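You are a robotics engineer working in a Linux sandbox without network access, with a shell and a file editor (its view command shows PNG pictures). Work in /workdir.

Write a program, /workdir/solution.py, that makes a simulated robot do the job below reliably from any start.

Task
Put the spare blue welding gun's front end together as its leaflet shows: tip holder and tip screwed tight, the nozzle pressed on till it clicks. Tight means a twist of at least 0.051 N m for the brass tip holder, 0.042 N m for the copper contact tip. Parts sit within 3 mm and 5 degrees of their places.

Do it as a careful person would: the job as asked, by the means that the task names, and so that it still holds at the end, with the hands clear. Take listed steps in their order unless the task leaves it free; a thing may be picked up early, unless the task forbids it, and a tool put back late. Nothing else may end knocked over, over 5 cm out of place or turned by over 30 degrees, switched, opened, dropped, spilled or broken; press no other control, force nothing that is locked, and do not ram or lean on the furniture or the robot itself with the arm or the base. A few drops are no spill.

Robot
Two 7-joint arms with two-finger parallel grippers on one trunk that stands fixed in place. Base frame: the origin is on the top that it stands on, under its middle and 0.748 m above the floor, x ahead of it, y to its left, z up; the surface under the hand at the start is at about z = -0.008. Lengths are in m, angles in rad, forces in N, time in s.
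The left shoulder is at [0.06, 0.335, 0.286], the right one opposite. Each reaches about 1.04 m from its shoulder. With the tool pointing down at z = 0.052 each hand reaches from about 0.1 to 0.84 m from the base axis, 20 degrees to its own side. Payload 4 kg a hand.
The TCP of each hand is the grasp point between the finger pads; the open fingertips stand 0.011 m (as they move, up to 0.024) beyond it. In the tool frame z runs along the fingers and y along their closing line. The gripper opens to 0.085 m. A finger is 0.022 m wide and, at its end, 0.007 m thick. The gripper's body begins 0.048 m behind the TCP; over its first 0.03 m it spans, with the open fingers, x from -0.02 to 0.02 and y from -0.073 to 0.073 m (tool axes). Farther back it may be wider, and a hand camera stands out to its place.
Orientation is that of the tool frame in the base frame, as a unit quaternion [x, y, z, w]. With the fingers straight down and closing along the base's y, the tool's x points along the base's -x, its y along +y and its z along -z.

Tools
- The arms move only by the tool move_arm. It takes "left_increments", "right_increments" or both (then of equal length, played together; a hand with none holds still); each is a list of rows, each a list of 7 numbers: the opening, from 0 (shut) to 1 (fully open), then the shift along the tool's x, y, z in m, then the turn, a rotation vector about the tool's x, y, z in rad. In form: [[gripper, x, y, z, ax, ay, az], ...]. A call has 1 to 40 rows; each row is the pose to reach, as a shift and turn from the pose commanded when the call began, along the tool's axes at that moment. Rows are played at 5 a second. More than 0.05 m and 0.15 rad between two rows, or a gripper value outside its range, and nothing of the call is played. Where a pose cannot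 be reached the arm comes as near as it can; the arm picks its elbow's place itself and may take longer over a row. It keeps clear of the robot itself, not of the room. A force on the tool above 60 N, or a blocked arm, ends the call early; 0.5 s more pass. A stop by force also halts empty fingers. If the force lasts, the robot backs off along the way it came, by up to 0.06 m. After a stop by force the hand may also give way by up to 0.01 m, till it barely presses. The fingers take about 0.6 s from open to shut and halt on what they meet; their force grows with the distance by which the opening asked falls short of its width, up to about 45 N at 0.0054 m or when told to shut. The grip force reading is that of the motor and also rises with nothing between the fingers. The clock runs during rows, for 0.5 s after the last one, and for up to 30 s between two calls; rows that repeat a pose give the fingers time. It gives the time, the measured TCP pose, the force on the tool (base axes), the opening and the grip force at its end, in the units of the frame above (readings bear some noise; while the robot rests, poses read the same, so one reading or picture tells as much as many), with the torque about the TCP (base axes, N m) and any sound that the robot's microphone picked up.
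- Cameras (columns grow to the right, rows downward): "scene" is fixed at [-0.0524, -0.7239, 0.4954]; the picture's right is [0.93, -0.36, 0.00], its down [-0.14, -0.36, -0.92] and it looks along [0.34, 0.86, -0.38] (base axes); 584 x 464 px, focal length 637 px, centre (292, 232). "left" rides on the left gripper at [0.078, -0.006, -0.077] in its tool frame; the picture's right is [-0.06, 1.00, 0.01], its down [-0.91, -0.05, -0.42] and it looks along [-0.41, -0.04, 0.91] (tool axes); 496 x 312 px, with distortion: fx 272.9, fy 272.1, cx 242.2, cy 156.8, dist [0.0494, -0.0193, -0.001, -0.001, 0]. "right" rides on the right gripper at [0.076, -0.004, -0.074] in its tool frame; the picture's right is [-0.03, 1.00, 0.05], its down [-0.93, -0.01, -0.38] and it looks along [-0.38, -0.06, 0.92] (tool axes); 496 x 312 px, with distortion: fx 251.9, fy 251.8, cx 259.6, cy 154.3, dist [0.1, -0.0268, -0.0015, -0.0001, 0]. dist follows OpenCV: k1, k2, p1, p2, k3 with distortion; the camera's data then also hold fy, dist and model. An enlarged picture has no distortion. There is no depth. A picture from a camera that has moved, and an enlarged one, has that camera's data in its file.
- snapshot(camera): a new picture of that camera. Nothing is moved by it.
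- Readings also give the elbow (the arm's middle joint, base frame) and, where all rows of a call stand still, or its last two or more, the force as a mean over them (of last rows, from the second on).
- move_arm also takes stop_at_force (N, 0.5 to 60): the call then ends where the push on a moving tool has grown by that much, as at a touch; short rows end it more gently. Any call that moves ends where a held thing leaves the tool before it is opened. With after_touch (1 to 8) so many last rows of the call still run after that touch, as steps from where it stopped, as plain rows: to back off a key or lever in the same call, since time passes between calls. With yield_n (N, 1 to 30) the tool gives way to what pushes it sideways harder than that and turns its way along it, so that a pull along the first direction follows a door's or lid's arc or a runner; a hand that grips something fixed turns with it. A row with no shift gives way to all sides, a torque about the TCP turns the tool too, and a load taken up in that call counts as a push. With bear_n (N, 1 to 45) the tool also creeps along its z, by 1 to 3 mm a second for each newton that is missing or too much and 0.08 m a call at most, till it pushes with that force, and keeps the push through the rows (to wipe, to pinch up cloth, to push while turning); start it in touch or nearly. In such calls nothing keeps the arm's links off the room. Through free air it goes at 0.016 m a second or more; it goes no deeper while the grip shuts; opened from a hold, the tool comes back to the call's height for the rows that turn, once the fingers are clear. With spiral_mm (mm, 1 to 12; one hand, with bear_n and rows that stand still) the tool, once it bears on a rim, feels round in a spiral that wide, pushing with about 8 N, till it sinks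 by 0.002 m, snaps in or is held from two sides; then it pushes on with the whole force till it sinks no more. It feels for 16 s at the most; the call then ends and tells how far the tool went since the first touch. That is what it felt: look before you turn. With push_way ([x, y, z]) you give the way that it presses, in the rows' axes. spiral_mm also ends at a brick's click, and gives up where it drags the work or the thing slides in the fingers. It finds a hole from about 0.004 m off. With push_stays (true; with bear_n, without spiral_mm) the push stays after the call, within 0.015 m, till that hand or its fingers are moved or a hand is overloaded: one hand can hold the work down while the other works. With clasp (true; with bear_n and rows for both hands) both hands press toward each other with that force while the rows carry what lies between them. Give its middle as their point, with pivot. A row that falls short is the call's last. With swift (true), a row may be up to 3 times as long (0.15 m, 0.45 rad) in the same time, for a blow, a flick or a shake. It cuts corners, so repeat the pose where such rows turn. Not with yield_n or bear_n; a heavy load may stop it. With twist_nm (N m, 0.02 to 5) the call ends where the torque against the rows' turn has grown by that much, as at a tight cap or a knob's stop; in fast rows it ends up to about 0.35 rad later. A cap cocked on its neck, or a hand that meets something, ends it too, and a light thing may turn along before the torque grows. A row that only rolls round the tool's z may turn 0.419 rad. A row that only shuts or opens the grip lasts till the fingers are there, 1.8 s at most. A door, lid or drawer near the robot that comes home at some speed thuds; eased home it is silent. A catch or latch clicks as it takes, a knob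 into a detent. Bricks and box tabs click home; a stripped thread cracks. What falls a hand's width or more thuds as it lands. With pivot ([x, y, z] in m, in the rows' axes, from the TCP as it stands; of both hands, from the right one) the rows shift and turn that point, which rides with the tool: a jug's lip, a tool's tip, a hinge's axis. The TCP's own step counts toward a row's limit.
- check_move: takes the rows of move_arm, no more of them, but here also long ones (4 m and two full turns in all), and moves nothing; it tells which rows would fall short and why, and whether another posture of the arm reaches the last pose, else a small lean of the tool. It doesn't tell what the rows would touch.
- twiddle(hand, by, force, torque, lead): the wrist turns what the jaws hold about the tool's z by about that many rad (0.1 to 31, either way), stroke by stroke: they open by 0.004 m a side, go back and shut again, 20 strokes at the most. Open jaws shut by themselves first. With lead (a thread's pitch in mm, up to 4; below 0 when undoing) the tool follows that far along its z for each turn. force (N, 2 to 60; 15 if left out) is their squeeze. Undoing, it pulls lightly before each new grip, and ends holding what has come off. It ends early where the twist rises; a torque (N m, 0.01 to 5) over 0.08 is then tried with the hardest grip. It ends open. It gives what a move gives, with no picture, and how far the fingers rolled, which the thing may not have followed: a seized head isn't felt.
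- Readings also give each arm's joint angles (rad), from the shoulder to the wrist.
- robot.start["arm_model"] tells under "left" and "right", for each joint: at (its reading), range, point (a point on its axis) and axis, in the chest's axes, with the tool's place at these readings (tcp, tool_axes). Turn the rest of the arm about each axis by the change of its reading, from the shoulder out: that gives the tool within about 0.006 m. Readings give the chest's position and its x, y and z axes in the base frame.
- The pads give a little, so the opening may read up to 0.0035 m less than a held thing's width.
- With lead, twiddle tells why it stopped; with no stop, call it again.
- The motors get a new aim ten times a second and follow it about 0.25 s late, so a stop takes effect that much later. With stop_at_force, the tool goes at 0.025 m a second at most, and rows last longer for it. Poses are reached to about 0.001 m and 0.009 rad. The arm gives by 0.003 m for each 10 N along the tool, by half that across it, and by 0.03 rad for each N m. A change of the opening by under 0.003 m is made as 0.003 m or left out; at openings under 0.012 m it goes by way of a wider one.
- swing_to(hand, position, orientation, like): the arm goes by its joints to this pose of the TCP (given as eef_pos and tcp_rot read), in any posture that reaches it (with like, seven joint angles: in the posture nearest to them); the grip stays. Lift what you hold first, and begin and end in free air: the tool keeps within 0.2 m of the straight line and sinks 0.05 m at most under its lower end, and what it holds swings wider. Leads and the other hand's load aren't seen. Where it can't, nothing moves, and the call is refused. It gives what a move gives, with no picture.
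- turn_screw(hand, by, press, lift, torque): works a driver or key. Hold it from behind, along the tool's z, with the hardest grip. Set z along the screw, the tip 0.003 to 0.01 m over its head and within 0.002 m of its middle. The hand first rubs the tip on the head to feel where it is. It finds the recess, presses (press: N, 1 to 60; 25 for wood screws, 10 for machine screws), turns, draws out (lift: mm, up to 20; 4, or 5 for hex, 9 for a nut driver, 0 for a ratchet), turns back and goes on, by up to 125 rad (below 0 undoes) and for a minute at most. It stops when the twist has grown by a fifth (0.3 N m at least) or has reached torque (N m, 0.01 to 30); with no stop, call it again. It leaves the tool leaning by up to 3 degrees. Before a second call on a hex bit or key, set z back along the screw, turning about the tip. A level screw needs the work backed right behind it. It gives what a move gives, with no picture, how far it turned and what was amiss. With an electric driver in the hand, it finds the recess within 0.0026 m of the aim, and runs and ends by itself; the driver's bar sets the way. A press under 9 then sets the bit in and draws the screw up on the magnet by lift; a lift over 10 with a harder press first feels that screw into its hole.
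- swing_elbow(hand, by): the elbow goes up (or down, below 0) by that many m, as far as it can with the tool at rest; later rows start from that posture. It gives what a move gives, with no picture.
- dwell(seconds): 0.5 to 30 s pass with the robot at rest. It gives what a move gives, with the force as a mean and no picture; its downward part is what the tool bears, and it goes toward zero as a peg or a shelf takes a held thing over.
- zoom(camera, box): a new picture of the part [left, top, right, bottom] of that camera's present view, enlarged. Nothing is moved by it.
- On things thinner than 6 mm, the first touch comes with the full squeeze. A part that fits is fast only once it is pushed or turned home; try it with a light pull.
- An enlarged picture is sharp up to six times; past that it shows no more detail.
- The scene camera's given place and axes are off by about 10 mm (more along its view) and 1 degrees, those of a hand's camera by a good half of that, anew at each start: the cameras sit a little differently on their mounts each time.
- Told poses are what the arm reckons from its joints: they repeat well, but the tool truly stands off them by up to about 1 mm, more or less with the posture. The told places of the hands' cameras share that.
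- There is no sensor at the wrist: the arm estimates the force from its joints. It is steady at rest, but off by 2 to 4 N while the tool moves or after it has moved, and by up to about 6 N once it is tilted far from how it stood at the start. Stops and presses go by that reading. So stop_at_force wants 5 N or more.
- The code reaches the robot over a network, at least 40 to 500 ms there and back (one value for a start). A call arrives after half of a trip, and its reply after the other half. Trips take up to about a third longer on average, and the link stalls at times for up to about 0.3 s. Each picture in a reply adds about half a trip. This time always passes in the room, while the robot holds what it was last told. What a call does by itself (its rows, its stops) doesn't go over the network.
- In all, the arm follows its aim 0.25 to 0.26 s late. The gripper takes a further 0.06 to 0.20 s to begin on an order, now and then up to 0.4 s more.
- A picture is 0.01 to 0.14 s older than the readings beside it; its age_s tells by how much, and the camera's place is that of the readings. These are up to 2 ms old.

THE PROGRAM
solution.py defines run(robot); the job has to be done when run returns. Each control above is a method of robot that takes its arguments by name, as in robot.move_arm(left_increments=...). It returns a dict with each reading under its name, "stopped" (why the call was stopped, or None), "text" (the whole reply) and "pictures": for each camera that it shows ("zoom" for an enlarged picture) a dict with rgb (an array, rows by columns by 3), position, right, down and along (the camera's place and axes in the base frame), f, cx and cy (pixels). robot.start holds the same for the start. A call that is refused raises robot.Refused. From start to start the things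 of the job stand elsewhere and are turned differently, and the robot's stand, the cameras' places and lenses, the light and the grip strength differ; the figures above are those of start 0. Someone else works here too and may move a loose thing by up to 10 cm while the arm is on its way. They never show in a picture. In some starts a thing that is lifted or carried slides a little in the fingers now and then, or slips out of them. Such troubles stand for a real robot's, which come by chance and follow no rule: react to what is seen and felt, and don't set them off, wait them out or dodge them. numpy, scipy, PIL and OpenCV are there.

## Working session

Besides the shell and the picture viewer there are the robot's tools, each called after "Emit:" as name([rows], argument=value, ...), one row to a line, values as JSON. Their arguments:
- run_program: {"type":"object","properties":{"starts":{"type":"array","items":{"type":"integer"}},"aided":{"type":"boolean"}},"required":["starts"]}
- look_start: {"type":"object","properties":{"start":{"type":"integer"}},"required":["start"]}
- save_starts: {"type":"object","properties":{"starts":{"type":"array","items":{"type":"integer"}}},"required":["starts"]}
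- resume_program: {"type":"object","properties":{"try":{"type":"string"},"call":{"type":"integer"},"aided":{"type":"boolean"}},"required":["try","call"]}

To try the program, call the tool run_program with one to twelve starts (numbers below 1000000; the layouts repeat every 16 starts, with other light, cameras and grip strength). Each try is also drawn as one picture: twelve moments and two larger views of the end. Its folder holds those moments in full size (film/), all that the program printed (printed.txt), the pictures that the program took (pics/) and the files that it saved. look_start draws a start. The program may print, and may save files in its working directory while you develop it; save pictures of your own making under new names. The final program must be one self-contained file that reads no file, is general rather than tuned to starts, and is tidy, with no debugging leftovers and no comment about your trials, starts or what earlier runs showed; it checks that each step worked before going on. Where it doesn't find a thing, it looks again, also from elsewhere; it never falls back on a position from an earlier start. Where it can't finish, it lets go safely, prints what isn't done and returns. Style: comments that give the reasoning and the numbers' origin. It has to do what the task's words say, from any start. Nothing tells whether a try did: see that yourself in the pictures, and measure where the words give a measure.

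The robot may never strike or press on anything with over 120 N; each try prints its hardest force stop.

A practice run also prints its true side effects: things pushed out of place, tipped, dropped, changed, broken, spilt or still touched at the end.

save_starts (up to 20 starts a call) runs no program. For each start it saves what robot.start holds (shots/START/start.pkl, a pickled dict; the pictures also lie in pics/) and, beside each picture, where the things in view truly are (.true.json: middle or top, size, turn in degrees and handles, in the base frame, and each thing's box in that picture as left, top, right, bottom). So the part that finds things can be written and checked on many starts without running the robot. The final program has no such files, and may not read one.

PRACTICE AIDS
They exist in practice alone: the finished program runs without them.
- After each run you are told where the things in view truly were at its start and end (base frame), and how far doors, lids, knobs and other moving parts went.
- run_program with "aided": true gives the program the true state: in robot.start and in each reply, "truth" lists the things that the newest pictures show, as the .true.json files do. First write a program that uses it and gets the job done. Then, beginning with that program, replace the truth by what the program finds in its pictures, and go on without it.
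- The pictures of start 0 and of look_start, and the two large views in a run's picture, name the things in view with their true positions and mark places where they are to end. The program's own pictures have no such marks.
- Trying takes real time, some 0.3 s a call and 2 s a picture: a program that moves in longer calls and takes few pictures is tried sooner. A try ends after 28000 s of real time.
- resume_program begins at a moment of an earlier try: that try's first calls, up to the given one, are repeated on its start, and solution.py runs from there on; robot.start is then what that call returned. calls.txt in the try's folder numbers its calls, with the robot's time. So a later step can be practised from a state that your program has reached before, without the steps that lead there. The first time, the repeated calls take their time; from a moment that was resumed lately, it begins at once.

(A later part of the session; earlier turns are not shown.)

```bash
cd /workdir && cat src/p5*.py src/p6*.py
```

```text
# ---------------------------------------------------------------- finding the gun

def blue_patches(view):
    """Middle and direction of each blue patch that is about as large as the gun's handle (110 x 35 mm)."""
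    blue = view.tints[..., 2] + view.tints[..., 1] / 2 < -0.35
    # The clamp's strap cuts the handle in two, so pieces up to 30 mm apart count as one.
    gap = int(30 * MM * view.f / view.position[2]) | 1
    labels, count = ndimage.label(cv2.dilate(blue.astype(np.uint8), np.ones((gap, gap), np.uint8)))
    for label in range(1, count + 1):
        points = view.on_level(np.argwhere(blue & (labels == label))[:, ::-1], 0.05)
        if len(points) > 60:
            spreads, directions = np.linalg.eigh(np.cov(points.T))
            if 12 * MM < np.sqrt(spreads[2]) < 60 * MM and 5 * MM < np.sqrt(spreads[1]) < 25 * MM:
                yield points.mean(0), directions[:, 2]


def look_down(arms, spot, reach, azimuth=0.0, spread=60 * MM):
    """Four views of a spot from high up: first the one from over it, where the hand stays, and three from round it."""
    shifts = np.vstack([spread * heading(0.4 + np.arange(3) * 2 * np.pi / 3), np.zeros(3)])
    hands = sorted(arms.hands, key=lambda hand: abs(hand.shoulder[1] - spot[1]) - 0.4 * (hand in arms.at_work))
    limit = arms.bench.limit if arms.bench else 0.6
    for pitch, hand in product((0, 0.25, -0.25, 0.45, -0.45, -0.65), hands):
        rotation = turn([0, pitch, 0]) @ tool_frame(azimuth)
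        middle = hand.stand_off(spot, rotation, arms.HIGH + 0.08 - spot[2], row=-0.25) * [1, 1, 0] + UP * arms.HIGH
        # With the wrist right over the shoulder, a small step would whip the whole arm round.
        aside = np.linalg.norm((middle - WRIST * rotation[:, 2] - hand.shoulder)[:2]) > spread + 0.12
        front = middle[0] + spread + max(0.11, 0.08 - WRIST * rotation[0, 2])
        if aside and front < limit and all(hand.posture(middle + shift, rotation, 0.2) is not None for shift in shifts):
            arms.travel(hand, middle + shifts[0], rotation)
            views = []
            for shift in shifts:
                hand.move(middle + shift, opening=FULL_OPENING, step=40 * MM, hold=2)
                views.insert(0, hand.look(spot, reach))
            return views
    return []


def neck_beside(arms, handle, direction):
    """Look for the brass neck off either end of a blue patch.

    Gives its rough pose, the kit's rough size, the handle's place and the views, or None.
    """
    views = look_down(arms, handle + UP * 0.05, 0.12, (azimuth_of(direction) % np.pi) - np.pi / 2, 80 * MM)
    if not views:
        return None
    handle, direction = min(blue_patches(views[0]), key=lambda patch: np.linalg.norm(patch[0] - handle),
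                            default=(handle, direction))
    places = grid(np.r_[-150:-55:2.5, 57.5:151:2.5], span(35, 2.5), [95, 105, 115, 125]) * MM
    feet = handle * [1, 1, 0] + places @ turn(UP * azimuth_of(direction)).T
    scores = np.mean([outline_scores(NECK, view, feet, UP, 1.2 * MM) for view in views], 0)
    found = []
    for index in peaks(feet, scores, 10 * MM, 6):
        for size in (0.93, 1.0, 1.07):
            near = feet[index] + UP * NECK.height / 2 + grid(span(3, 0.75), span(3, 0.75), span(10, 2)) * MM
            found.append((*best_pose(NECK.scaled(size), views, near, [UP], 0.5 * MM), size))
    pose, score, size = max(found, key=lambda entry: entry[1])
    note('neck rough', pose.foot, score, size)
    return (pose, size, handle, views) if score > 0.25 else None


def find_gun(arms):
    """Calibrate both cameras, then try the blue things in view. The leaflet with its prints stands farthest."""
    uncalibrated, tried = list(arms.hands), []
    for ahead, aside, azimuth in ((0.36, 0.25, 0.0), (0.30, 0.42, 0.4), (0.48, 0.2, -0.3)):
        patches = []
        for hand in arms.hands:
            side = np.sign(hand.shoulder[1])
            arms.travel(hand, np.array([ahead, side * aside, 0.38]), tool_frame(side * azimuth, 0.08), alone=False)
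            if hand in uncalibrated and hand.calibrate():
                uncalibrated.remove(hand)
            patches += blue_patches(hand.look(hand.pose[0] * [1, 1, 0], 1.0))
        arms.at_work = list(arms.hands)
        if uncalibrated:
            continue
        tried.clear()
        for handle, direction in sorted(patches, key=lambda patch: np.hypot(patch[0][0], 0.4 * patch[0][1])):
            if all(np.linalg.norm(handle - other) > 0.04 for other in tried):
                tried.append(handle)
                found = neck_beside(arms, handle, direction)
                if found:
                    return found
    raise Trouble('the cameras did not find the finger pads' if uncalibrated else 'the blue gun was not found')


def measure_gun(arms):
    """Find the gun and measure its neck from close by. Gives the bench and the hand best placed to work there."""
    neck, size, handle, overview = find_gun(arms)
    arms.bench = rough = Bench(neck, size, handle)
    rough.take_in(overview)
    # The arms are at their most nimble about 0.47 m from the shoulder, half way through their reach.
    hand = min(arms.hands, key=lambda hand: max(abs(np.linalg.norm((place - hand.shoulder)[:2]) - 0.47)
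                                                for place in (neck.foot, rough.middle)))
    rotation, views = tool_frame(azimuth_of(neck.foot - hand.shoulder)), []
    arms.travel(hand, neck.at(0.1), rotation)
    for shift in ((0, 50, 0), (0, -50, 0), (45, 0, 0)):
        hand.move(neck.at(0.1) + rotation @ shift * MM, opening=FULL_OPENING, hold=2)
        views.append(hand.look(neck.at(20 * MM), 30 * MM))
    near = neck.at(NECK.height / 2) + grid(span(4, 0.8), span(4, 0.8), span(12, 1)) * MM
    neck, _, size = max(((*best_pose(NECK.scaled(size), views, near, [UP], 0.4 * MM), size)
                         for size in 1 + span(0.12, 0.02)), key=lambda entry: entry[1])
    neck, factor, support = fit_solid(NECK.scaled(size), views, neck, size=0.03)
    note('neck', neck.foot, size * factor, support)
    if support < 0.35:
        raise Trouble("the gun's neck could not be measured")
    arms.bench = Bench(neck, size * factor, handle)
    arms.bench.take_in(overview)
    return arms.bench, hand

# ---------------------------------------------------------------- surveying the bench

def edge_cloud(views, level):
    """Points in space on the edges that all views agree on, found by trying level after level."""
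    def texture(view):
        image = np.log(view.rgb.astype(np.float32) + 20)
        return cv2.GaussianBlur(image, (0, 0), 1.0) - cv2.GaussianBlur(image, (0, 0), 3.0)

    first, textures = views[0], [texture(view) for view in views]
    gx, gy = first.slopes
    strength = np.sqrt((gx * gx + gy * gy).sum(2))
    ridge = (strength >= cv2.dilate(strength, np.ones((1, 3)))) | (strength >= cv2.dilate(strength, np.ones((3, 1))))
    # A faint edge near a strong one, such as a thing's shadow, would be given that one's height.
    edge = ridge & (strength > 6) & (strength > 0.7 * cv2.dilate(strength, np.ones((5, 5))))
    edge &= strength > 0.35 * cv2.dilate(strength, np.ones((21, 21)))
    # Even steps in 1 / distance are even steps in the picture: about a third of a pixel.
    heights = first.position[2] - 1 / np.linspace(*1 / (first.position[2] - level - np.array([-0.012, 0.22])), 240)
    corners = (grid([0, 1], [0, 1]) * first.size).astype(np.float32)
    energy = cv2.blur(np.abs(textures[0]).sum(2), (7, 7))[edge]
    misfits = []
    for height in heights:
        total = 0
        for view, other in zip(views[1:], textures[1:]):
            warp = cv2.getPerspectiveTransform(view.project(first.on_level(corners, height)).astype(np.float32), corners)
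            total = total + cv2.absdiff(cv2.warpPerspective(other, warp, tuple(first.size)), textures[0])
        misfits.append(cv2.blur(cv2.transform(total, np.ones((1, 3))), (7, 7))[edge] / (energy * (len(views) - 1)))
    misfits = np.array(misfits)
    best, least = misfits.argmin(0), misfits.min(0)
    rival = np.where(np.abs(np.arange(len(heights))[:, None] - best) > 8, misfits, np.inf).min(0)
    sure = (least < 0.6) & (least < 0.65 * rival)
    points = first.on_level(np.argwhere(edge)[sure, ::-1], heights[best[sure]])
    points = points[points[:, 2] > level + 4 * MM]
    # Chance matches come alone; a true edge has company.
    points = points[cKDTree(points).query_ball_point(points, 4 * MM, return_length=True) >= 5]
    cell = np.where(points[:, 2:] > level + 0.07, 12 * MM, 3 * MM)
    return points[np.unique(np.round(points / cell) * cell, axis=0, return_index=True)[1]]


def find_board(views, bench):
    """The square board that the picture's edges suit best, and the share of its rim that is on edges."""
    height, half = bench.level + BOARD_HEIGHT * bench.scale, np.full(2, BOARD_SIDE * bench.scale / 2)
    middle = views[0].on_level(views[0].size / 2, height)
    step, options = half[0] / 50, []
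    steps = span(0.21, step)
    for azimuth in np.radians(np.arange(0, 90, 1.5)):
        frame = turn(UP * azimuth)
        places = (middle + grid(steps, steps, [0]) @ frame.T).reshape(len(steps), len(steps), 3)
        along = views[0].agreement(views[0].project(places), views[0].normals(middle, frame[:, 0]), 1.5)
        sides = [np.roll(cv2.blur(np.maximum(sign * along, 0), size), shift, axis)
                 for sign, size, axis in ((1, (1, 101), 1), (-1, (101, 1), 0)) for shift in (-50, 50)]
        # Roots, so that four faint sides beat two glaring ones.
        score = np.sqrt(np.maximum(sides, 0)).mean(0)[50:-50, 50:-50]
        options.append((score.max(), Slab(places[50:-50, 50:-50].reshape(-1, 3)[score.argmax()], azimuth, half)))
    return max(options, key=lambda option: option[0])[1].fitted(views)


def lying_axes(solid, azimuths):
    """The axes of a solid on its side: it tips till its middle is lowest."""
    rise = min(span(0.25, 0.005), key=solid.middle_height)
    return heading(azimuths) * np.sqrt(1 - rise ** 2) + UP * rise


def busy_pixels(view):
    """Every other pixel that has edges of several directions round it; bare wood and straight rims have none."""
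    field = view.edge_field(0.5)
    strength = np.linalg.norm(field, axis=2, keepdims=True)
    blur = 7 * MM * view.pixels_per_metre(view.on_level(view.size / 2, 0))
    near = cv2.GaussianBlur(np.dstack([strength, field]) * strength, (0, 0), blur)
    uv = grid(np.arange(8, view.size[0] - 8, 2), np.arange(8, view.size[1] - 8, 2))
    return uv[sample(near[..., 0] - np.hypot(near[..., 1], near[..., 2]), uv) > 0.015]


def likeness(part, view):
    """For each pixel: 1 within the part's range of colours, falling to 0 outside it. Glare may hide any colour."""
    tints = view.tints - [np.median(view.tints[..., 0]), 0, 0]
    low, high = np.array(part.colour).T
    excess = np.maximum(np.maximum(low - tints, tints - high), 0) / [0.2, 0.07, 0.08]
    return np.maximum(np.exp(-(excess ** 2).sum(2) / 2), 0.8 * (view.rgb.max(2) > 215)).astype(np.float32)


def passes_for(part, view, pose):
    """Whether the thing at this pose in an enlarged view has the part's outline, colour and finish."""
    solid, points = part.solid, part.solid.wall(pose)
    outline = outline_scores(solid, view, pose.foot[None], pose.axis, 0.3 * MM)[0]
    uv = view.project(solid.crown(pose) if part.ceramic else points)
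    colour = sample(likeness(part, view), uv).mean()
    note('confirm', part.name, 0, outline, colour, pose.at(solid.height / 2), pose.axis, truth_gap(part, pose))
    if part.ceramic:
        # Its lit side is evenly white, where steel of the same size has glints and dark streaks.
        return outline > 0.33 and colour > 0.7 and np.ptp(np.percentile(sample(view.tints[..., 0], uv), [15, 85])) < 0.2
    if part.coiled:
        # Its slanting ends blur its outline, and any grey block has its colour; edges all over its wall give it away.
        normals = view.normals(points, unit(np.cross(pose.axis, points - pose.foot)))
        coils = view.agreement(uv, normals, 0.6 * MM * view.pixels_per_metre(pose.foot)).mean()
        return outline > 0.27 and colour > 0.55 and coils > 0.3
    return outline > 0.33 and colour > 0.35


def sightings(part, views, bench):
    """Poses in which these views may show the part, standing or lying, each with a score from 0 to 1."""
    solid, first, found = part.solid, views[0], []
    colours = [likeness(part, view) for view in views]
    uv = busy_pixels(first)
    uv = uv[sample(cv2.blur(colours[0], (21, 21)), uv) > 0.1]
    floors = bench.level + np.array([0, PLATE_HEIGHT, BOARD_HEIGHT]) * bench.scale
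    lying = lying_axes(solid, np.radians(np.arange(0, 180 if part.reversible else 360, 12)))
    for axes, sunk, swivel in ((UP[None], part.sunk, 0), (lying, 0, 0.14)) if len(uv) else ():
        heights = floors + solid.middle_height(axes[0, 2]) - sunk
        middles, scores = first.on_level(uv, heights.mean()), []
        for axis in axes:
            feet = middles - axis * solid.height / 2
            walls = feet[:, None] + solid.wall(Pose(np.zeros(3), axis))[::5]
            scores.append(outline_scores(solid, first, feet, axis, 0.9 * MM)
                          * sample(colours[0], first.project(walls)).mean(1))
        scores = np.array(scores)
        # One view can't tell on which floor a thing is, nor a flat ring from a tall one; all four can.
        for index in peaks(middles, scores.max(0), 6 * MM, 12):
            near = np.vstack([first.on_level(uv[index] + grid(span(3, 0.75), span(3, 0.75)), z) for z in heights])
            turned = turn(UP * span(swivel, 0.07)[:, None]) @ axes[scores[:, index].argmax()]
            pose, score = best_pose(solid, views, near, turned, 0.4 * MM)
            shares = [sample(colour, view.project(solid.wall(pose))) for view, colour in zip(views, colours)]
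            found.append((score * float(np.mean(shares)), pose))
    return sorted(found, key=lambda sighting: -sighting[0])


def refine(solid, views, pose, shifts, tilt):
    """Search round a pose, coarsely and then finely. Gives the best pose and its score.

    A body on a flat floor either stands or lies, so another slant has to fit clearly better to be believed.
    """
    upright = pose.axis[2] > 0.7

    def resting(axis, reach, step):
        return [UP] if upright else lying_axes(solid, azimuth_of(axis) + span(reach, step / 2))

    options = []
    for axes_round, merit in ((resting, 1.15), (axes_near, 1.0))[:2 if tilt else 1]:
        rough, _ = best_pose(solid, views, pose.at(solid.height / 2) + shifts, axes_round(pose.axis, tilt, 0.15), 0.6 * MM)
        near = rough.at(solid.height / 2) + grid(span(1.2, 0.4), span(1.2, 0.4), span(2.4, 0.6)) * MM
        fine, score = best_pose(solid, views, near, axes_round(rough.axis, 0.1, 0.05), 0.2 * MM)
        options.append((merit * score, fine, score))
    return max(options, key=lambda option: option[0])[1:]


def scan(arms, spot, azimuth=0.0, afresh=False):
    """Look down on a spot and enter the clutter, the board and the missing parts there on the bench.

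    afresh: something has moved, so what was known of the parts in view no longer counts.
    """
    bench = arms.bench
    views = look_down(arms, spot * [1, 1, 0] + UP * bench.level, 0.135, azimuth)
    if not views:
        return
    bench.take_in(views)
    if bench.board is None or afresh:
        board, support = find_board(views, bench)
        bench.board = board if support * views[0].shows(board.rim()[0]).mean() > 0.52 else bench.board
    if afresh:
        bench.places = {part: pose for part, pose in bench.places.items() if not in_all(views, pose.foot, 25)}
    # The spring has no colour of its own and passes for any ring, so it gets what the others leave.
    for part in sorted(bench.loose, key=lambda part: part.coiled):
        if part not in bench.places:
            confirm(part, views, arms.at_work[0], bench)


def confirm(part, views, hand, bench):
    """Enlarge the likeliest sightings of a part in turn, and enter the first that bears the closer look."""
    solid, tried = part.solid, []
    for score, pose in sightings(part, views, bench):
        middle = pose.at(solid.height / 2)
        if score < 0.13 or len(tried) == 3:
            return
        if bench.taken(middle) or bench.doubts(part, middle) or any(np.linalg.norm(middle - other) < 8 * MM for other in tried):
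            continue
        tried.append(middle)
        close = hand.look(middle, 30 * MM + solid.height / 3)
        along = frame_round(unit(middle - close.position))
        shifts = grid(span(2, 1), span(2, 1), span(6, 2)) * MM @ along.T
        pose, _ = refine(solid, [close, close, *views[1:]], pose, shifts, 0.45)
        if passes_for(part, close, pose):
            bench.places[part] = pose
            return
```

```bash
cd /workdir && cat src/p7*.py
```

```text
# ---------------------------------------------------------------- choosing a grip
# The fingers always close along a level line. A part that is held by its sides then has its axis in
# the tool's x-z plane, and some lean of the tool sets it upright, whether it stood or lay before.

PAD = grid([-11, 11], [0], [-13, 24.2]) * MM    # its corners, in the tool frame
CLEARANCE = 4 * MM     # between each open pad and the part
LIFT = 22 * MM         # straight up, this frees the nozzle from its 16 mm peg and the tip from its hole
STAND_BACK = 50 * MM   # from the grip, along the fingers, for the last look at a part
DETOUR = 3.0           # the cost of a grip that doesn't serve at the neck, so that the part must be taken twice


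@dataclass(frozen=True)
class Terms:
    """The least that a grasp has to offer."""
    clearance: float   # between each open pad and the part
    contact: float     # length of the part that the pads hold
    room: float        # round the hand, as a share of what is wished


ROOMY, TIGHT = Terms(CLEARANCE, 2.3 * MM, 0.3), Terms(2 * MM, 1.2 * MM, 0.03)


@dataclass(frozen=True, eq=False)
class Grasp:
    hand: Hand
    position: np.ndarray
    rotation: np.ndarray
    pose: Pose         # of the part, counted from the end that is to go onto the neck first
    width: float       # of the part between the pads
    opening: float
    direct: bool       # whether the part can go onto the neck in this grip

    def hover(self, part):
        """The TCP's place with the fingertips well short of the part."""
        nearest = ((skin(part.solid, self.pose) - self.position) @ self.rotation[:, 2]).min()
        return self.position - self.rotation[:, 2] * (STAND_BACK + max(10 * MM - nearest, 0))


def pad_reach(held):
    """The height, on a held part, of the pads' lowest corner."""
    return ((PAD - held.foot) @ held.axis).min()


def release_height(part, held):
    """Where on the neck a part is let go. Pads that reach beyond a ring stop short of the one below."""
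    return part.seat + part.proud + max(1.5 * MM - pad_reach(held), 0)


def upright_lean(axis):
    """The lean of the tool that sets this axis (in the tool frame) upright."""
    return np.arctan2(axis[0], -axis[2])


def holds(part, axis, by_ends, least):
    """Poses of a part with this axis in which the pads hold at least that length of it.

    Each comes with a cost that is near 0 for a firm, central hold.
    """
    if by_ends:
        radius, centre = part.solid.outer[[0, -1], 0].min() - 0.5 * MM, part.solid.height / 2
        contacts, length = heading(np.arange(40) * np.pi / 20) @ frame_round(axis).T * radius, np.pi * radius
    else:
        length, centre = part.flank[1] - part.flank[0], np.mean(part.flank)
        contacts = np.linspace(-length / 2, length / 2, 40)[:, None] * axis
    middles = grid(span(14, 2), [0], np.arange(6, 34, 1.0)) * MM
    x, _, z = np.moveaxis(middles[:, None] + contacts, 2, 0)
    # A contact counts from 1 mm inside the pad's border, and fully from 4 mm.
    inside = np.minimum(11 * MM - np.abs(x), 24 * MM - z)
    gripped = np.clip((inside - 1 * MM) / (3 * MM), 0, 1).mean(1) * length * (2 if by_ends else 1)
    costs = 4 * MM / np.clip(gripped, 1 * MM, 18 * MM) + 15 * np.abs(middles[:, 0]) - 2 * middles[:, 2]
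    options = [(cost, Pose(middle - axis * centre, axis)) for cost, middle in zip(costs[gripped > least], middles[gripped > least])]
    return [option for option in options if by_ends or pad_reach(option[1]) >= part.keep]


def strain(hand, space, positions, rotation):
    """A cost for working at these places that grows toward the joints' limits; infinite out of reach."""
    postures = [hand.posture(position, rotation) for position in positions]
    if any(joints is None or not space.clears_forearm(hand, joints) for joints in postures):
        return np.inf
    if any(np.linalg.norm(positions[-1] - place) < 0.04 and np.abs(rotation - axes).max() < 0.15 for place, axes in hand.denied):
        return np.inf
    postures = np.array(postures)
    spare = np.minimum(postures - hand.limits[:, 0], hand.limits[:, 1] - postures).min()
    # With the wrist straight, its first and last joints line up and a small move needs a large turn of both.
    spare = min(spare, np.abs(postures[:, 5]).min())
    return 2 * max(0.3 - spare, 0) + 0.04 * np.abs(postures[0, [4, 6]]).sum() + 0.2 * np.ptp(postures, axis=0).max()


def viewing_place(neck, stack, rotation, front):
    """The TCP's place from which the camera sees a stack past the hand, which reaches that far beyond the TCP."""
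    depth = front + abs(rotation[2, 2]) * stack.height / 2 + stack.radius + 20 * MM
    return neck.at(stack.height / 2) - rotation @ [(5 + 20 * max(rotation[2, 0], 0)) * MM, 0, depth]


def plan_mounting(arms, hand, part, held):
    """The cost and the tool's azimuth of the best way to put a part, held like that, on the neck."""
    bench, lean, best = arms.bench, upright_lean(held.axis), (np.inf, None)
    space, boxes = arms.space(hand, without=NECK), bulk(hand, 2 * part.solid.radius, (part, held))
    for azimuth in np.arange(24) * np.pi / 12 if abs(lean) < 1.9 else ():
        rotation = tool_frame(azimuth, lean)
        places = [bench.neck.at(height) - rotation @ held.foot
                  for height in (release_height(part, held), bench.stack.height + 15 * MM)]
        places.append(viewing_place(bench.neck, bench.stack, rotation, boxes[-1, 4]))
        room = min(space.room(hand.boxes(2 * (part.solid.radius + CLEARANCE)), place, rotation) for place in places)
        cost = 0.25 * abs(lean) + max(1 - room, 0)
        if room > 0.3 and cost < best[0]:
            best = min(best, (cost + strain(hand, space, places, rotation), azimuth), key=lambda option: option[0])
    return best


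def plan_grasp(arms, part, pose, hands, settled=None):
    """The best grasp of a part, or None. Of the hands, the first is preferred; so is the rotation settled on before."""
    return next(filter(None, (best_grasp(arms, part, pose, hands, settled, terms) for terms in (ROOMY, TIGHT))), None)


def best_grasp(arms, part, pose, hands, settled, terms):
    solid, options = part.solid, []
    spaces = {hand: arms.space(hand, without=part) for hand in hands}
    floor = skin(solid, pose)[:, 2].min() + part.sunk * (pose.axis[2] > 0.7)
    if terms is ROOMY and floor > arms.bench.level + (PLATE_HEIGHT + BOARD_HEIGHT) / 2:
        # Wood on wood, the board's pegs hardly show, and a part may lie right against one.
        floor += PEG_HEIGHT * arms.bench.scale
    ways_up = [pose, Pose(pose.at(solid.height), -pose.axis)][:1 + (part.reversible and pose.axis[2] < 0.7)]
    azimuths = azimuth_of(pose.axis) + np.arange(24) * np.pi / 12
    for azimuth, lean, way in product(azimuths, np.radians([0, 8, -8, 18, -18, 28, -28, 38, -38, 48, 58]), ways_up):
        rotation = tool_frame(azimuth, lean)
        axis = way.axis @ rotation
        by_ends = abs(axis[1]) > 0.96 and solid.height < FULL_OPENING / 2
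        skew = np.hypot(axis[0], axis[2]) if by_ends else abs(axis[1])
        grips = holds(part, axis, by_ends, terms.contact) if skew < 0.3 else []
        grips = [(cost, held) for cost, held in grips if way.foot[2] + ((PAD - held.foot) @ rotation[2]).min() > floor]
        width = solid.height if by_ends else 2 * solid.radius_at(np.mean(part.flank))
        opening = 2 * solid.radius * np.hypot(axis[0], axis[2]) + solid.height * abs(axis[1]) + 2 * terms.clearance
        for rank, hand in enumerate(hands if grips else ()):
            firmest = min(grips, key=lambda grip: grip[0])[1]
            grasp = Grasp(hand, way.foot - rotation @ firmest.foot, rotation, way, width, opening, not by_ends)
            base = 0.15 * rank + 0.25 * abs(lean) + 2 * skew
            if settled is not None and (rank or np.linalg.norm(turn_vector(settled.T @ rotation)) > 0.13):
                base += 0.25
            options += [(base + cost, grasp, way.foot - rotation @ held.foot) for cost, held in grips]

    # The costs that take long to work out are added only for options that may still win.
    mountings, efforts, least, best = {}, {}, np.inf, None
    for cost, grasp, position in sorted(options, key=lambda option: option[0]):
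        if cost >= least:
            break
        hand, rotation, space = grasp.hand, grasp.rotation, spaces[grasp.hand]
        if grasp not in efforts:
            held = grasp.pose.seen_from(grasp.position, rotation)
            key = hand, round(upright_lean(held.axis) / 0.1), grasp.direct
            if key not in mountings:
                mountings[key] = min(plan_mounting(arms, hand, part, held)[0], DETOUR) if grasp.direct else DETOUR
            efforts[grasp] = mountings[key], strain(hand, space, [grasp.position, grasp.hover(part)], rotation)
        cost += sum(efforts[grasp])
        boxes, room = hand.boxes(grasp.opening, grasp.width) if cost < least else None, 1.0
        for place in (position, position + UP * LIFT):
            if room > terms.room and cost + 2.5 * (1 - room) ** 2 < least:
                room = min(room, space.room(boxes, place, rotation))
        if room > terms.room and cost + 2.5 * (1 - room) ** 2 < least:
            least, best = cost + 2.5 * (1 - room) ** 2, replace(grasp, position=position, direct=efforts[grasp][0] < DETOUR)
            noted = room
    if best: note('grasp', part.name, best.hand.name, 'cost', least, 'room', noted, terms is TIGHT and 'TIGHT' or '', 'w', best.width, 'az', azimuth_of(best.rotation[:, 0]), 'lean', np.arcsin(best.rotation[2, 0]), 'mid', (pose.at(solid.height / 2) - best.position) @ best.rotation * 1e3, best.direct)
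    return best


def plan_overhead(arms, height):
    """The hand and the upright rotation that suit work on the neck up to that height best."""
    neck, options = arms.bench.neck, []
    for hand in arms.hands:
        rotation = tool_frame(azimuth_of(neck.foot - hand.shoulder))
        cost = strain(hand, arms.space(hand), [neck.at(height - 0.04), neck.at(height)], rotation)
        options.append((cost + 0.5 * (hand not in arms.at_work), hand, rotation))
    return min(options, key=lambda option: option[0])[1:]


def free_places(arms, hand, rotation):
    """Poses of the TCP, best first, that set the held part on bare bench at the slant that it has at this rotation."""
    bench, (part, held) = arms.bench, hand.load
    space, boxes = arms.space(hand), hand.boxes(hand.width + 2.5 * CLEARANCE)
    # The hand grows wider toward the wrist, so the taller a thing is, the farther it has to be.
    reaches = space.radii + 0.5 * np.minimum(space.points[:, 2] - bench.level, 0.14)
    gaps = np.array([(np.linalg.norm(space.points[:, :2] - spot[:2], axis=1) - reaches).min() for spot in bench.seen])
    merits = np.minimum(gaps, 0.06) - 0.1 * np.linalg.norm(bench.seen - bench.middle, axis=1) - (bench.seen[:, 0] < 0.12)
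    for index, swivel in product(peaks(bench.seen, merits, 0.05, 8), np.radians([0, 45, -45, 90, -90, 135, -135, 180])):
        turned = turn(UP * swivel) @ rotation
        middle = bench.seen[index] + UP * part.solid.middle_height((turned @ held.axis)[2])
        position = middle - turned @ held.at(part.solid.height / 2)
        if (gaps[index] > 0.015 and space.room(boxes, position + UP * 5 * MM, turned) > 0.8
                and strain(hand, space, [position, position + UP * 0.06], turned) < 0.4):
            yield position, turned
```

```bash
cd /workdir && cat src/p8*.py; cat dev/dbg.py; cat dev/lg.sh; cat dev/ed.py
```

```text
# ---------------------------------------------------------------- the job

SQUEEZE = 4 * MM       # the opening asked falls short of a part by this much: a grip of some 35 N
TOUCH = 10.0           # N; a guarded move ends at this force, well over the 4 N that the estimate is off by
LEEWAY = 1.8 * MM      # a part this near its seat counts as home; the task allows 3 mm


def sight_hold(hand, near, slide, swivel):
    """Look at the held part, searching that far round a pose in the tool frame.

    Gives the pose that suits the picture best, its score, and the score right by the pose given.
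    """
    solid, (position, rotation) = hand.load[0].solid, hand.pose
    pose = near.carried_by(position, rotation)
    middle, closing = pose.at(solid.height / 2), rotation[:, 1]
    view = hand.look(middle, 16 * MM + solid.height / 2)
    along = unit((middle - view.position) @ rotation * [1, 0, 1]) @ rotation.T
    frame = np.array([np.cross(closing, along), closing, along])
    found, _ = best_pose(solid, [view], middle + grid(span(slide, 0.25 * MM), [0], span(slide, MM)) @ frame,
                         turn(span(swivel, 0.05)[:, None] * closing) @ pose.axis, 0.25 * MM)
    fine = grid(span(0.4, 0.1), span(0.4, 0.2), span(1, 0.5)) * MM @ frame
    (found, score), (_, unmoved) = (best_pose(solid, [view], start.at(solid.height / 2) + fine,
                                              turn(span(0.03, 0.015)[:, None] * closing) @ start.axis, 0.15 * MM)
                                    for start in (found, pose))
    return found.seen_from(position, rotation), score, unmoved


class Job:
    """Takes the parts one by one from the bench to the gun."""

    def __init__(self, arms):
        self.arms = arms
        self.bench, self.main = measure_gun(arms)
        self.pick_rotation, self.last_sight, self.searches = None, None, 0
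        # Wide looks for tall things to either side, then three closer ones for the parts.
        for aside in (0.15, -0.15):
            self.bench.take_in(look_down(arms, self.bench.neck.foot * [1, 1, 0] + [0.12, aside, 0], 0.25))
        for ahead in (0.02, -0.14, 0.18):
            scan(arms, self.bench.middle + [ahead, 0, 0])

    def fit(self, part):
        """Get one part onto the gun and home, starting over from wherever it is after each mishap."""
        last_seen, on_neck = None, False
        for _ in range(12):
            try:
                self.let_go()
                if on_neck and part not in self.bench.places and self.drive_home(part):
                    break
                on_neck = False
                if part not in self.bench.places:
                    self.search(part, last_seen)
                hand, direct = self.pick_up(part)
                if direct:
                    on_neck, last_seen = True, self.bench.neck.foot
                    self.put_on_neck(hand, part)
                else:
                    self.set_down(hand, regrip=True)
            except Trouble as trouble:
                print(f'{part.name}: {trouble}')
                note('TROUBLE', part.name, trouble)
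                last_seen = trouble.place if isinstance(trouble, Lost) else last_seen
        else:
            raise Trouble(f'the {part.name} could not be fitted')
        self.bench.loose.remove(part)
        self.bench.stack = stacked(self.bench.stack, part, part.seat)

    def let_go(self):
        for hand in self.arms.hands:
            if hand.load:
                self.set_down(hand)

    # -- looking

    def search(self, part, last_seen):
        """Look for a part where it was last seen, then all round the gun, from other sides than before."""
        bench = self.bench
        spots = [bench.middle + [ahead, aside, 0] for aside in (0, 0.3, -0.3) for ahead in (0.04, -0.12, 0.2)]
        if last_seen is not None:
            spots = [last_seen, *sorted(spots, key=lambda spot: np.linalg.norm(spot - last_seen))]
        self.searches += 1
        for spot in spots:
            scan(self.arms, spot + 0.025 * heading(2.4 * self.searches), 0.3 * np.sin(2.4 * self.searches), afresh=True)
            if part in bench.places:
                return
        bench.setbacks[part].clear()
        raise Trouble('it is nowhere to be seen')

    def views_round(self, hand, target, reach):
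        """Pictures of a target from where the hand is and from up to two places beside, for depth. It comes back."""
        home, rotation = hand.aim
        space, boxes = self.arms.space(hand), bulk(hand, hand.width, hand.load)
        wanted, views = min(space.room(boxes, home, rotation), 1), []
        for shift in np.array([(-30, 40, 0), (-30, -40, 0), (0, 40, -10), (0, -40, -10), (-45, 0, -10), (25, 0, -25)]):
            place = home + rotation @ shift * MM
            way = np.vstack([np.linspace(hand.aim[0], place, 5), np.linspace(place, home, 4)])
            if (len(views) < 2 and hand.posture(place, rotation, 0.03) is not None
                    and all(space.room(boxes, point, rotation) >= 0.9 * wanted for point in way)):
                hand.move(place, hold=2)
                views.append(hand.look(target, reach))
        hand.move(home, hold=2)
        return [hand.look(target, reach), *views]

    def measure_part(self, hand, part):
        """Measure a loose part closely, with the arm in the posture in which it is about to take it."""
        bench, solid, pose = self.bench, part.solid, self.bench.places[part]
        middle = pose.at(solid.height / 2)
        views = self.views_round(hand, middle, 28 * MM + solid.height / 4)
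        found, score = refine(solid, views, pose, grid(span(5, 1), span(5, 1), span(6, 1.5)) * MM, 0.15)
        note('measure', part.name, score, (found.at(solid.height / 2) - middle) * 1e3, found.axis, truth_gap(part, found))
        if score < 0.2:
            raise bench.give_up(part, 'it is no longer where it was seen')
        upright = found.axis[2] > 0.9999
        bench.places[part] = fit_solid(solid, views, found, tilt=1e-6 if upright else 0.02, size=0.005)[0]
        if bench.board and abs(bench.board.outside(middle)) < 35 * MM:
            bench.board = bench.board.fitted(views)[0]
        if abs(bench.plate.outside(middle)) < 35 * MM:
            bench.plate = bench.plate.fitted(views)[0]
        note('fitted', truth_gap(part, bench.places[part]))

    def measure_hold(self, hand, slide):
        """See whether the held part has slid or swivelled between the pads, and keep how it sits now.

        One picture tells less than the three from before the grip, so only a clear change counts,
        and only from sight to sight: then what the outline has wrong drops out.
        """
        part, held = hand.load
        middle, before = part.solid.height / 2, self.last_sight or held
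        sight, score, unmoved = sight_hold(hand, before, slide, 0.3)
        shift = (sight.at(middle) - before.at(middle)) * [1, 0, 1]
        swivel = np.arcsin(np.cross(before.axis, sight.axis)[1])
        note('hold', part.name, unmoved, score, shift * 1e3, swivel, 'down', -UP @ hand.pose[1], hold_gap(hand))
        moved = unmoved < 0.68 * score
        if moved:
            axis = turn([0, swivel * (abs(swivel) > 0.06 and not part.coiled), 0]) @ held.axis
            hand.load = part, Pose(held.at(middle) + shift - axis * middle, axis)
            note('slid', hold_gap(hand))
        if moved or self.last_sight is None:
            self.last_sight = sight

    def measure_neck(self, hand):
        """The neck's pose as this arm, in its present posture, reckons it."""
        bench, stack = self.bench, self.bench.stack
        views = self.views_round(hand, bench.neck.at(stack.height * 0.55), 15 * MM + 0.3 * stack.height)
        found, score = refine(stack, views, bench.neck, grid(span(4, 1), span(4, 1), span(3, 1)) * MM, 0)
        if score < 0.15:
            raise Trouble('the neck does not look as it should')
        # The rings lie loose, up to a millimetre off centre, so only what stands out over them counts.
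        rings = [part.seat + part.solid.height for part in bench.setbacks if part.reversible and part not in bench.loose]
        neck, _, support = fit_solid(stack, views, found, above=max(rings, default=-1.0) + 0.5 * MM)
        note('neck', score, support, (found.foot - bench.neck.foot) * 1e3, (neck.foot - bench.neck.foot) * 1e3)
        return neck

    def find_on_neck(self, hand, plumb, part):
        """Look at the neck from above. Gives the part's pose on it, or None if it isn't there."""
        neck, stack, solid = self.bench.neck, self.bench.stack, part.solid
        top = neck.at(stack.height + solid.height)
        # Leaning the tool brings the wrist nearer to the shoulder or farther off, where the reach calls for it.
        poses = [(top - rotation[:, 2] * 40 * MM, rotation)
                 for rotation in (tool_frame(azimuth_of(plumb[:, 0]), lean) for lean in (0, 0.2, -0.2, 0.4))]
        self.arms.travel(hand, *next((pose for pose in poses if hand.posture(*pose, 0.3) is not None), poses[0]))
        hand.move(opening=50 * MM)
        views = self.views_round(hand, neck.at(part.seat + solid.height / 2 + 5 * MM), 25 * MM + solid.height / 4)
        rises = np.arange(-3, (stack.height - part.seat) / MM + 1)
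        pose, score = refine(solid, views, Pose(neck.at(part.seat), UP), grid(span(1, 1), span(1, 1), rises) * MM, 0.05)
        bare, clad = (best_pose(whole, views, neck.at(whole.height / 2) + grid(*[span(1.6, 0.4)] * 3) * MM, [UP], 0.3 * MM)[1]
                      for whole in (stack, stacked(stack, part, (pose.foot - neck.foot)[2])))
        note('on neck', part.name, score, clad - bare, 'excess', ((pose.foot - neck.foot)[2] - part.seat) * 1e3, pose.axis, truth_gap(part, pose))
        # Some of the stack's own edges may pass for the part's, but then the whole fits worse with it than without.
        return pose if score + clad - bare > 0.18 else None

    # -- handling

    def pick_up(self, part):
        """Grip a loose part and lift it. Gives the hand, and whether that grip serves at the neck."""
        arms, bench = self.arms, self.bench
        grasp = plan_grasp(arms, part, bench.places[part], [self.main, arms.other(self.main)])
        for _ in range(3):
            if grasp is None:
                raise bench.give_up(part, 'there is no room for the fingers round it')
            hand, rotation = grasp.hand, grasp.rotation
            arms.travel(hand, grasp.hover(part), rotation, opening=grasp.opening)
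            self.measure_part(hand, part)
            grasp = plan_grasp(arms, part, bench.places[part], [hand, arms.other(hand)], settled=rotation)
            if grasp and grasp.hand is hand and np.linalg.norm(turn_vector(rotation.T @ grasp.rotation)) < 0.3:
                break
        else:
            raise bench.give_up(part, 'no grip bears a closer look')
        hover = grasp.hover(part)
        hand.move(hover, grasp.rotation, opening=grasp.opening)
        stopped = hand.move(grasp.position, step=5 * MM, hold=2, stop_at_force=TOUCH)['stopped']
        if stopped or np.linalg.norm(hand.pose[0] - grasp.position) > 2 * MM:
            hand.move(hover, grasp.rotation)
            hand.denied.append((hover, grasp.rotation))
            raise bench.give_up(part, 'something is in the way of the fingers')
        hand.move(opening=grasp.width - SQUEEZE, hold=5)
        if abs(hand.width - grasp.width + 0.8 * MM) > 1.8 * MM:
            hand.move(opening=grasp.opening, hold=4)
            hand.move(hover)
            raise bench.give_up(part, 'the fingers did not close on it')
        del bench.places[part]
        held = grasp.pose.seen_from(*hand.pose)
        # The pads have centred it between them and turned it flat against them.
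        axis = unit(held.axis * ([0, 1, 0] if abs(held.axis[1]) > 0.7 else [1, 0, 1]))
        hand.load = part, Pose(held.at(part.solid.height / 2) * [1, 0, 1] - axis * part.solid.height / 2, axis)
        self.pick_rotation, self.last_sight = grasp.rotation, None
        self.measure_hold(hand, 5 * MM)
        hand.move(grasp.position + UP * LIFT, step=6 * MM)
        return hand, grasp.direct

    def set_down(self, hand, regrip=False):
        """Put the held part on bare bench the way it was found; with regrip, where a grip for the neck can be had."""
        part, held = hand.load
        hands = [self.main, self.arms.other(self.main)]
        for position, rotation in free_places(self.arms, hand, self.pick_rotation):
            grasp = regrip and plan_grasp(self.arms, part, held.carried_by(position, rotation), hands)
            if not regrip or grasp and grasp.direct:
                break
        else:
            raise Trouble('there is no free place to set it down')
        self.arms.travel(hand, position + UP * 25 * MM, rotation)
        self.lower(hand, position - UP * 1 * MM)
        self.bench.places[part] = held.carried_by(position, rotation)
        self.release(hand, part.solid.height + 15 * MM)

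    @staticmethod
    def lower(hand, position):
        """Go down to a place or to a touch. Tells whether it got there."""
        return not hand.move(position, step=4 * MM, hold=2, stop_at_force=TOUCH)['stopped']

    @staticmethod
    def release(hand, rise):
        hand.load = None
        hand.move(opening=hand.width + 2.5 * CLEARANCE, hold=5)
        hand.move(hand.aim[0] + UP * rise, step=10 * MM)

    def put_on_neck(self, hand, part):
        """Thread the held part onto the neck as far as it goes by itself, and let go."""
        arms, bench = self.arms, self.bench
        for attempt in range(3):
            azimuth = plan_mounting(arms, hand, part, hand.load[1])[1]
            if azimuth is None:
                raise Trouble('in this grip it cannot be brought to the neck')
            rotation = tool_frame(azimuth, upright_lean(hand.load[1].axis))
            arms.travel(hand, viewing_place(bench.neck, bench.stack, rotation, bulk(hand, 0, hand.load)[-1, 4]), rotation)
            neck = self.measure_neck(hand)
            self.measure_hold(hand, 12 * MM)
            held = hand.load[1]
            rotation = tool_frame(azimuth, upright_lean(held.axis))
            base = neck.foot - rotation @ held.foot
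            goal, gate = release_height(part, held), base + UP * (bench.stack.height + 10 * MM)
            if hand.aim[0][2] < gate[2]:
                hand.move([*hand.aim[0][:2], gate[2]], rotation, hold=0)
            hand.move(gate, rotation, step=15 * MM, hold=2)
            arms.link.sounds = ''
            self.lower(hand, base + UP * (goal - 0.5 * MM))
            # A thread has to be met. Any other part can't fall off once the neck is well inside it.
            enough = goal + 2 * MM if part.pitch else bench.stack.height - max(8 * MM, 0.45 * part.solid.height)
            if attempt and (hand.pose[0] - base)[2] > enough:
                hand.move(bear_n=TOUCH, spiral_mm=2.5, push_way=(-UP @ rotation).tolist(), hold=3)
            note('lowered', part.name, 'short', ((hand.pose[0] - base)[2] - goal) * 1e3, truth_gap(part, held.carried_by(*hand.pose)))
            if (hand.pose[0] - base)[2] <= enough:
                # Let go of, the nozzle would lean; so it is pressed on at once, if it is held from above.
                if part.clicks and rotation[2, 2] < -0.95:
                    self.press(hand)
                self.release(hand, bench.stack.height + part.solid.height - part.seat - pad_reach(held))
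                return
            hand.move(gate, rotation, step=6 * MM)
        raise Trouble('it does not go onto the neck')

    def drive_home(self, part):
        """Screw or press a part that rests on the neck till it is seen to be home. False if it isn't there."""
        neck, height, tight = self.bench.neck, part.solid.height, False
        width = 2 * part.solid.radius_at(np.mean(part.flank))
        for _ in range(4):
            hand, plumb = plan_overhead(self.arms, part.seat + part.proud + height + 35 * MM)
            pose = self.find_on_neck(hand, plumb, part)
            if pose is None:
                return False
            rest = (pose.foot - neck.foot)[2]
            if rest < part.seat + LEEWAY and (tight if part.pitch else self.clicked() or not part.clicks):
                return True
            if pose.axis[2] < 0.999 and not part.pitch:
                # Pads that close along its lean set it straight.
                swivel = (azimuth_of(pose.axis) - azimuth_of(plumb[:, 0])) % np.pi - np.pi / 2
                plumb = turn(UP * swivel) @ plumb
            hand.move(pose.foot + UP * (height + 32 * MM), plumb, opening=width + 2 * CLEARANCE + 0.2 * height, hold=4)
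            depth = max(part.keep + 3 * MM, part.flank[1] - 20 * MM, 3 * MM)
            if not self.lower(hand, pose.foot + UP * (depth + fingertip(width))):
                raise Trouble('the fingers do not get round it on the neck')
            if part.pitch:
                tight = self.screw(hand, part)
            elif part.clicks:
                self.press(hand)
            else:
                hand.move(opening=width - SQUEEZE, hold=5)
                self.lower(hand, hand.aim[0] - UP * (rest - part.seat))
            self.release(hand, height + 10 * MM)
        raise Trouble('it does not go home')

    @staticmethod
    def screw(hand, part):
        """Turn the part between the fingers. Tells whether the twist rose as it does when a thread is tight."""
        for _ in range(3):
            reply = hand.link.call('twiddle', hand=hand.name, by=31, lead=part.pitch, torque=part.torque)
            hand.aim, hand.opening = hand.pose, hand.width
            if reply['stopped']:
                return 'twist' in reply['stopped'] or 'too hard' in reply['stopped']
        return False

    def press(self, hand):
        """Push the nozzle down harder and harder till it clicks. If the pads slide on it, the palm takes over."""
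        hand.move(opening=0.0, hold=5)
        down = (-UP @ hand.aim[1]).tolist()
        for force in (20, 32, 45):
            hand.move(bear_n=force, push_way=down, hold=12)
            if self.clicked():
                return
        # A fit may take 42 N, and the arm's estimate may be 6 N over the truth.
        hand.move(hand.aim[0] - UP * 30 * MM, step=1 * MM, stop_at_force=52)

    def clicked(self):
        return 'snap' in self.arms.link.sounds or 'click' in self.arms.link.sounds


def run(robot):
    arms, job = Arms(robot), None
    try:
        job = Job(arms)
        for part in list(job.bench.loose):
            job.fit(part)
            print(f'{part.name}: in place')
    except Trouble as trouble:
        left = arms.bench.loose if arms.bench else KIT
        print(f'Stopped: {trouble}. Not done: {", ".join(part.name for part in left)}.')
    try:
        if job:
            job.let_go()
        for hand in list(arms.at_work):
            arms.withdraw(hand)
    except Trouble as trouble:
        print(f'The hands could not be taken clear: {trouble}.')

# ---- dev only
import pickle, sys, time
np.set_printoptions(suppress=True,linewidth=170,precision=4)
TRUTH={}; NPIC=[0]; LOG=open('log.txt','w')
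def note(*a):
    print('  #',*[round(float(x),4) if isinstance(x,(float,np.floating)) else x for x in a],file=LOG,flush=True)
_look=Hand.look
def _look2(self,target,reach):
    v=_look(self,target,reach); NPIC[0]+=1; v.n=NPIC[0]
    pickle.dump(dict(rgb=v.rgb,f=v.f,cx=v.centre[0]+.5,cy=v.centre[1]+.5,position=v.position,rotation=v.rotation,grey=v.grey,tool=self.pose,width=self.width,hand=self.name,told=self.told_mount,mount=self.mount,target=target,truth=dict(TRUTH),who=sys._getframe(1).f_code.co_name),open(f'v{v.n:03d}.pkl','wb'))
    return v
Hand.look=_look2
class Spy:
    def __init__(s,r): s.r=r; s.start=r.start; s.Refused=r.Refused; s.n=0; s.note(r.start)
    def note(s,o):
        for t in o.get('truth') or []:
            TRUTH[t['name'].split()[-1]]=dict(t,n=s.n); TRUTH[t['name']+str(np.round(t['centre'][:2],2))]=t
    def __getattr__(s,k):
        def f(**kw):
            s.n+=1
            try: o=getattr(s.r,k)(**kw)
            except s.r.Refused as e: print(s.n,k,'REFUSED',e,file=LOG,flush=True); raise
            s.note(o)
            h=kw.get('hand') or kw.get('camera') or ('left' if 'left_increments' in kw else 'right')
            fr=sys._getframe(1); who=[]
            while fr and len(who)<2:
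                if fr.f_code.co_name not in('call','move','swing','look','_look2'): who.append(fr.f_code.co_name)
                fr=fr.f_back
            who='<'.join(who)
            x={a:b for a,b in kw.items() if a not in('left_increments','right_increments','hand','camera','like','orientation','position','box','push_way')}
            extra={a:b for a,b in o.items() if not a.startswith(('left_','right_','chest','stopped')) and a not in('text','truth','pictures','time') and b is not None and 'joints allow' not in a}
            if 'time' in o: print(s.n,o['time'],k[:5],h[0],who,x or '',[round(c*1e3,1) for c in o[h+'_eef_pos']],'F',o[h+'_force'],'w',round(o[h+'_width']*1e3,1),(o['stopped'] or '')[:75],str(extra or '')[:200],file=LOG,flush=True)
            else: print(s.n,k,h[0],who,'v%d'%(NPIC[0]+1) if k=='zoom' else o['text'][:150],file=LOG,flush=True)
            return o
        return f

def truth_gap(part,pose):
    t=TRUTH.get(part.name.split()[-1])
    return '' if t is None else f"gap {((pose.at(part.solid.height/2)-t['centre'])*1e3).round(1)} tilt {t['tilt']}"
_run=run
def run(robot):
    t0=time.process_time()
    try: _run(Spy(robot))
    finally: print('cpu',round(time.process_time()-t0),'pics',NPIC[0])
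_pg=plan_grasp; NPG=[0]
def plan_grasp(arms,part,pose,hands,settled=None):
    B=arms.bench; NPG[0]+=1; sl=lambda s: s and (s.top,s.azimuth,s.half); parts=list(B.setbacks)
    pickle.dump(dict(neck=B.neck.foot,scale=B.scale,back=B.backward,places={parts.index(p):(q.foot,q.axis) for p,q in B.places.items()},board=sl(B.board),plate=sl(B.plate),clutter=B.clutter,seen=B.seen,
        stack=(B.stack.outer,B.stack.bore),part=parts.index(part),pose=(pose.foot,pose.axis),hands=[h.name for h in hands],mounts={h.name:h.mount for h in hands},settled=settled),open(f'g{NPG[0]:02d}.pkl','wb'))
    t=time.process_time(); g=_pg(arms,part,pose,hands,settled); note('plan',NPG[0],g is not None,time.process_time()-t); return g
def hold_gap(hand):
    part,held=hand.load; t=TRUTH.get(part.name.split()[-1])
    return '' if t is None else f"toolgap {((held.at(part.solid.height/2)-(t['centre']-hand.pose[0])@hand.pose[1])*1e3).round(1)} tilt {t['tilt']}"
#!/bin/bash
# lg.sh RUN [from to] : condensed log
grep -v "zoom\|views_round\|look_down\|travel<\|calibrate" /workdir/runs/$1*/log.txt -h | sed "s/{'stop_at_force': 10.0}/G/; s/move_ //; s/<fit//; s/<put_on_neck//; s/<drive_home//" | cut -c1-${W:-200} | sed -n "${2:-1},${3:-999}p"
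def sub(f,a,b,n=1):
    f='/workdir/src/'+f; import glob; f=glob.glob(f+'*')[0]; s=open(f).read()
    assert s.count(a)>=1,(f,a[:60]); assert n==0 or s.count(a)==n,(f,a[:60],s.count(a))
    open(f,'w').write(s.replace(a,b))
def between(f,a,b,new):
    """replace from a up to (not incl.) b"""
    import glob; f=glob.glob('/workdir/src/'+f+'*')[0]; s=open(f).read()
    i=s.index(a); j=s.index(b,i+1) if b else len(s)
    open(f,'w').write(s[:i]+new+s[j:])
```

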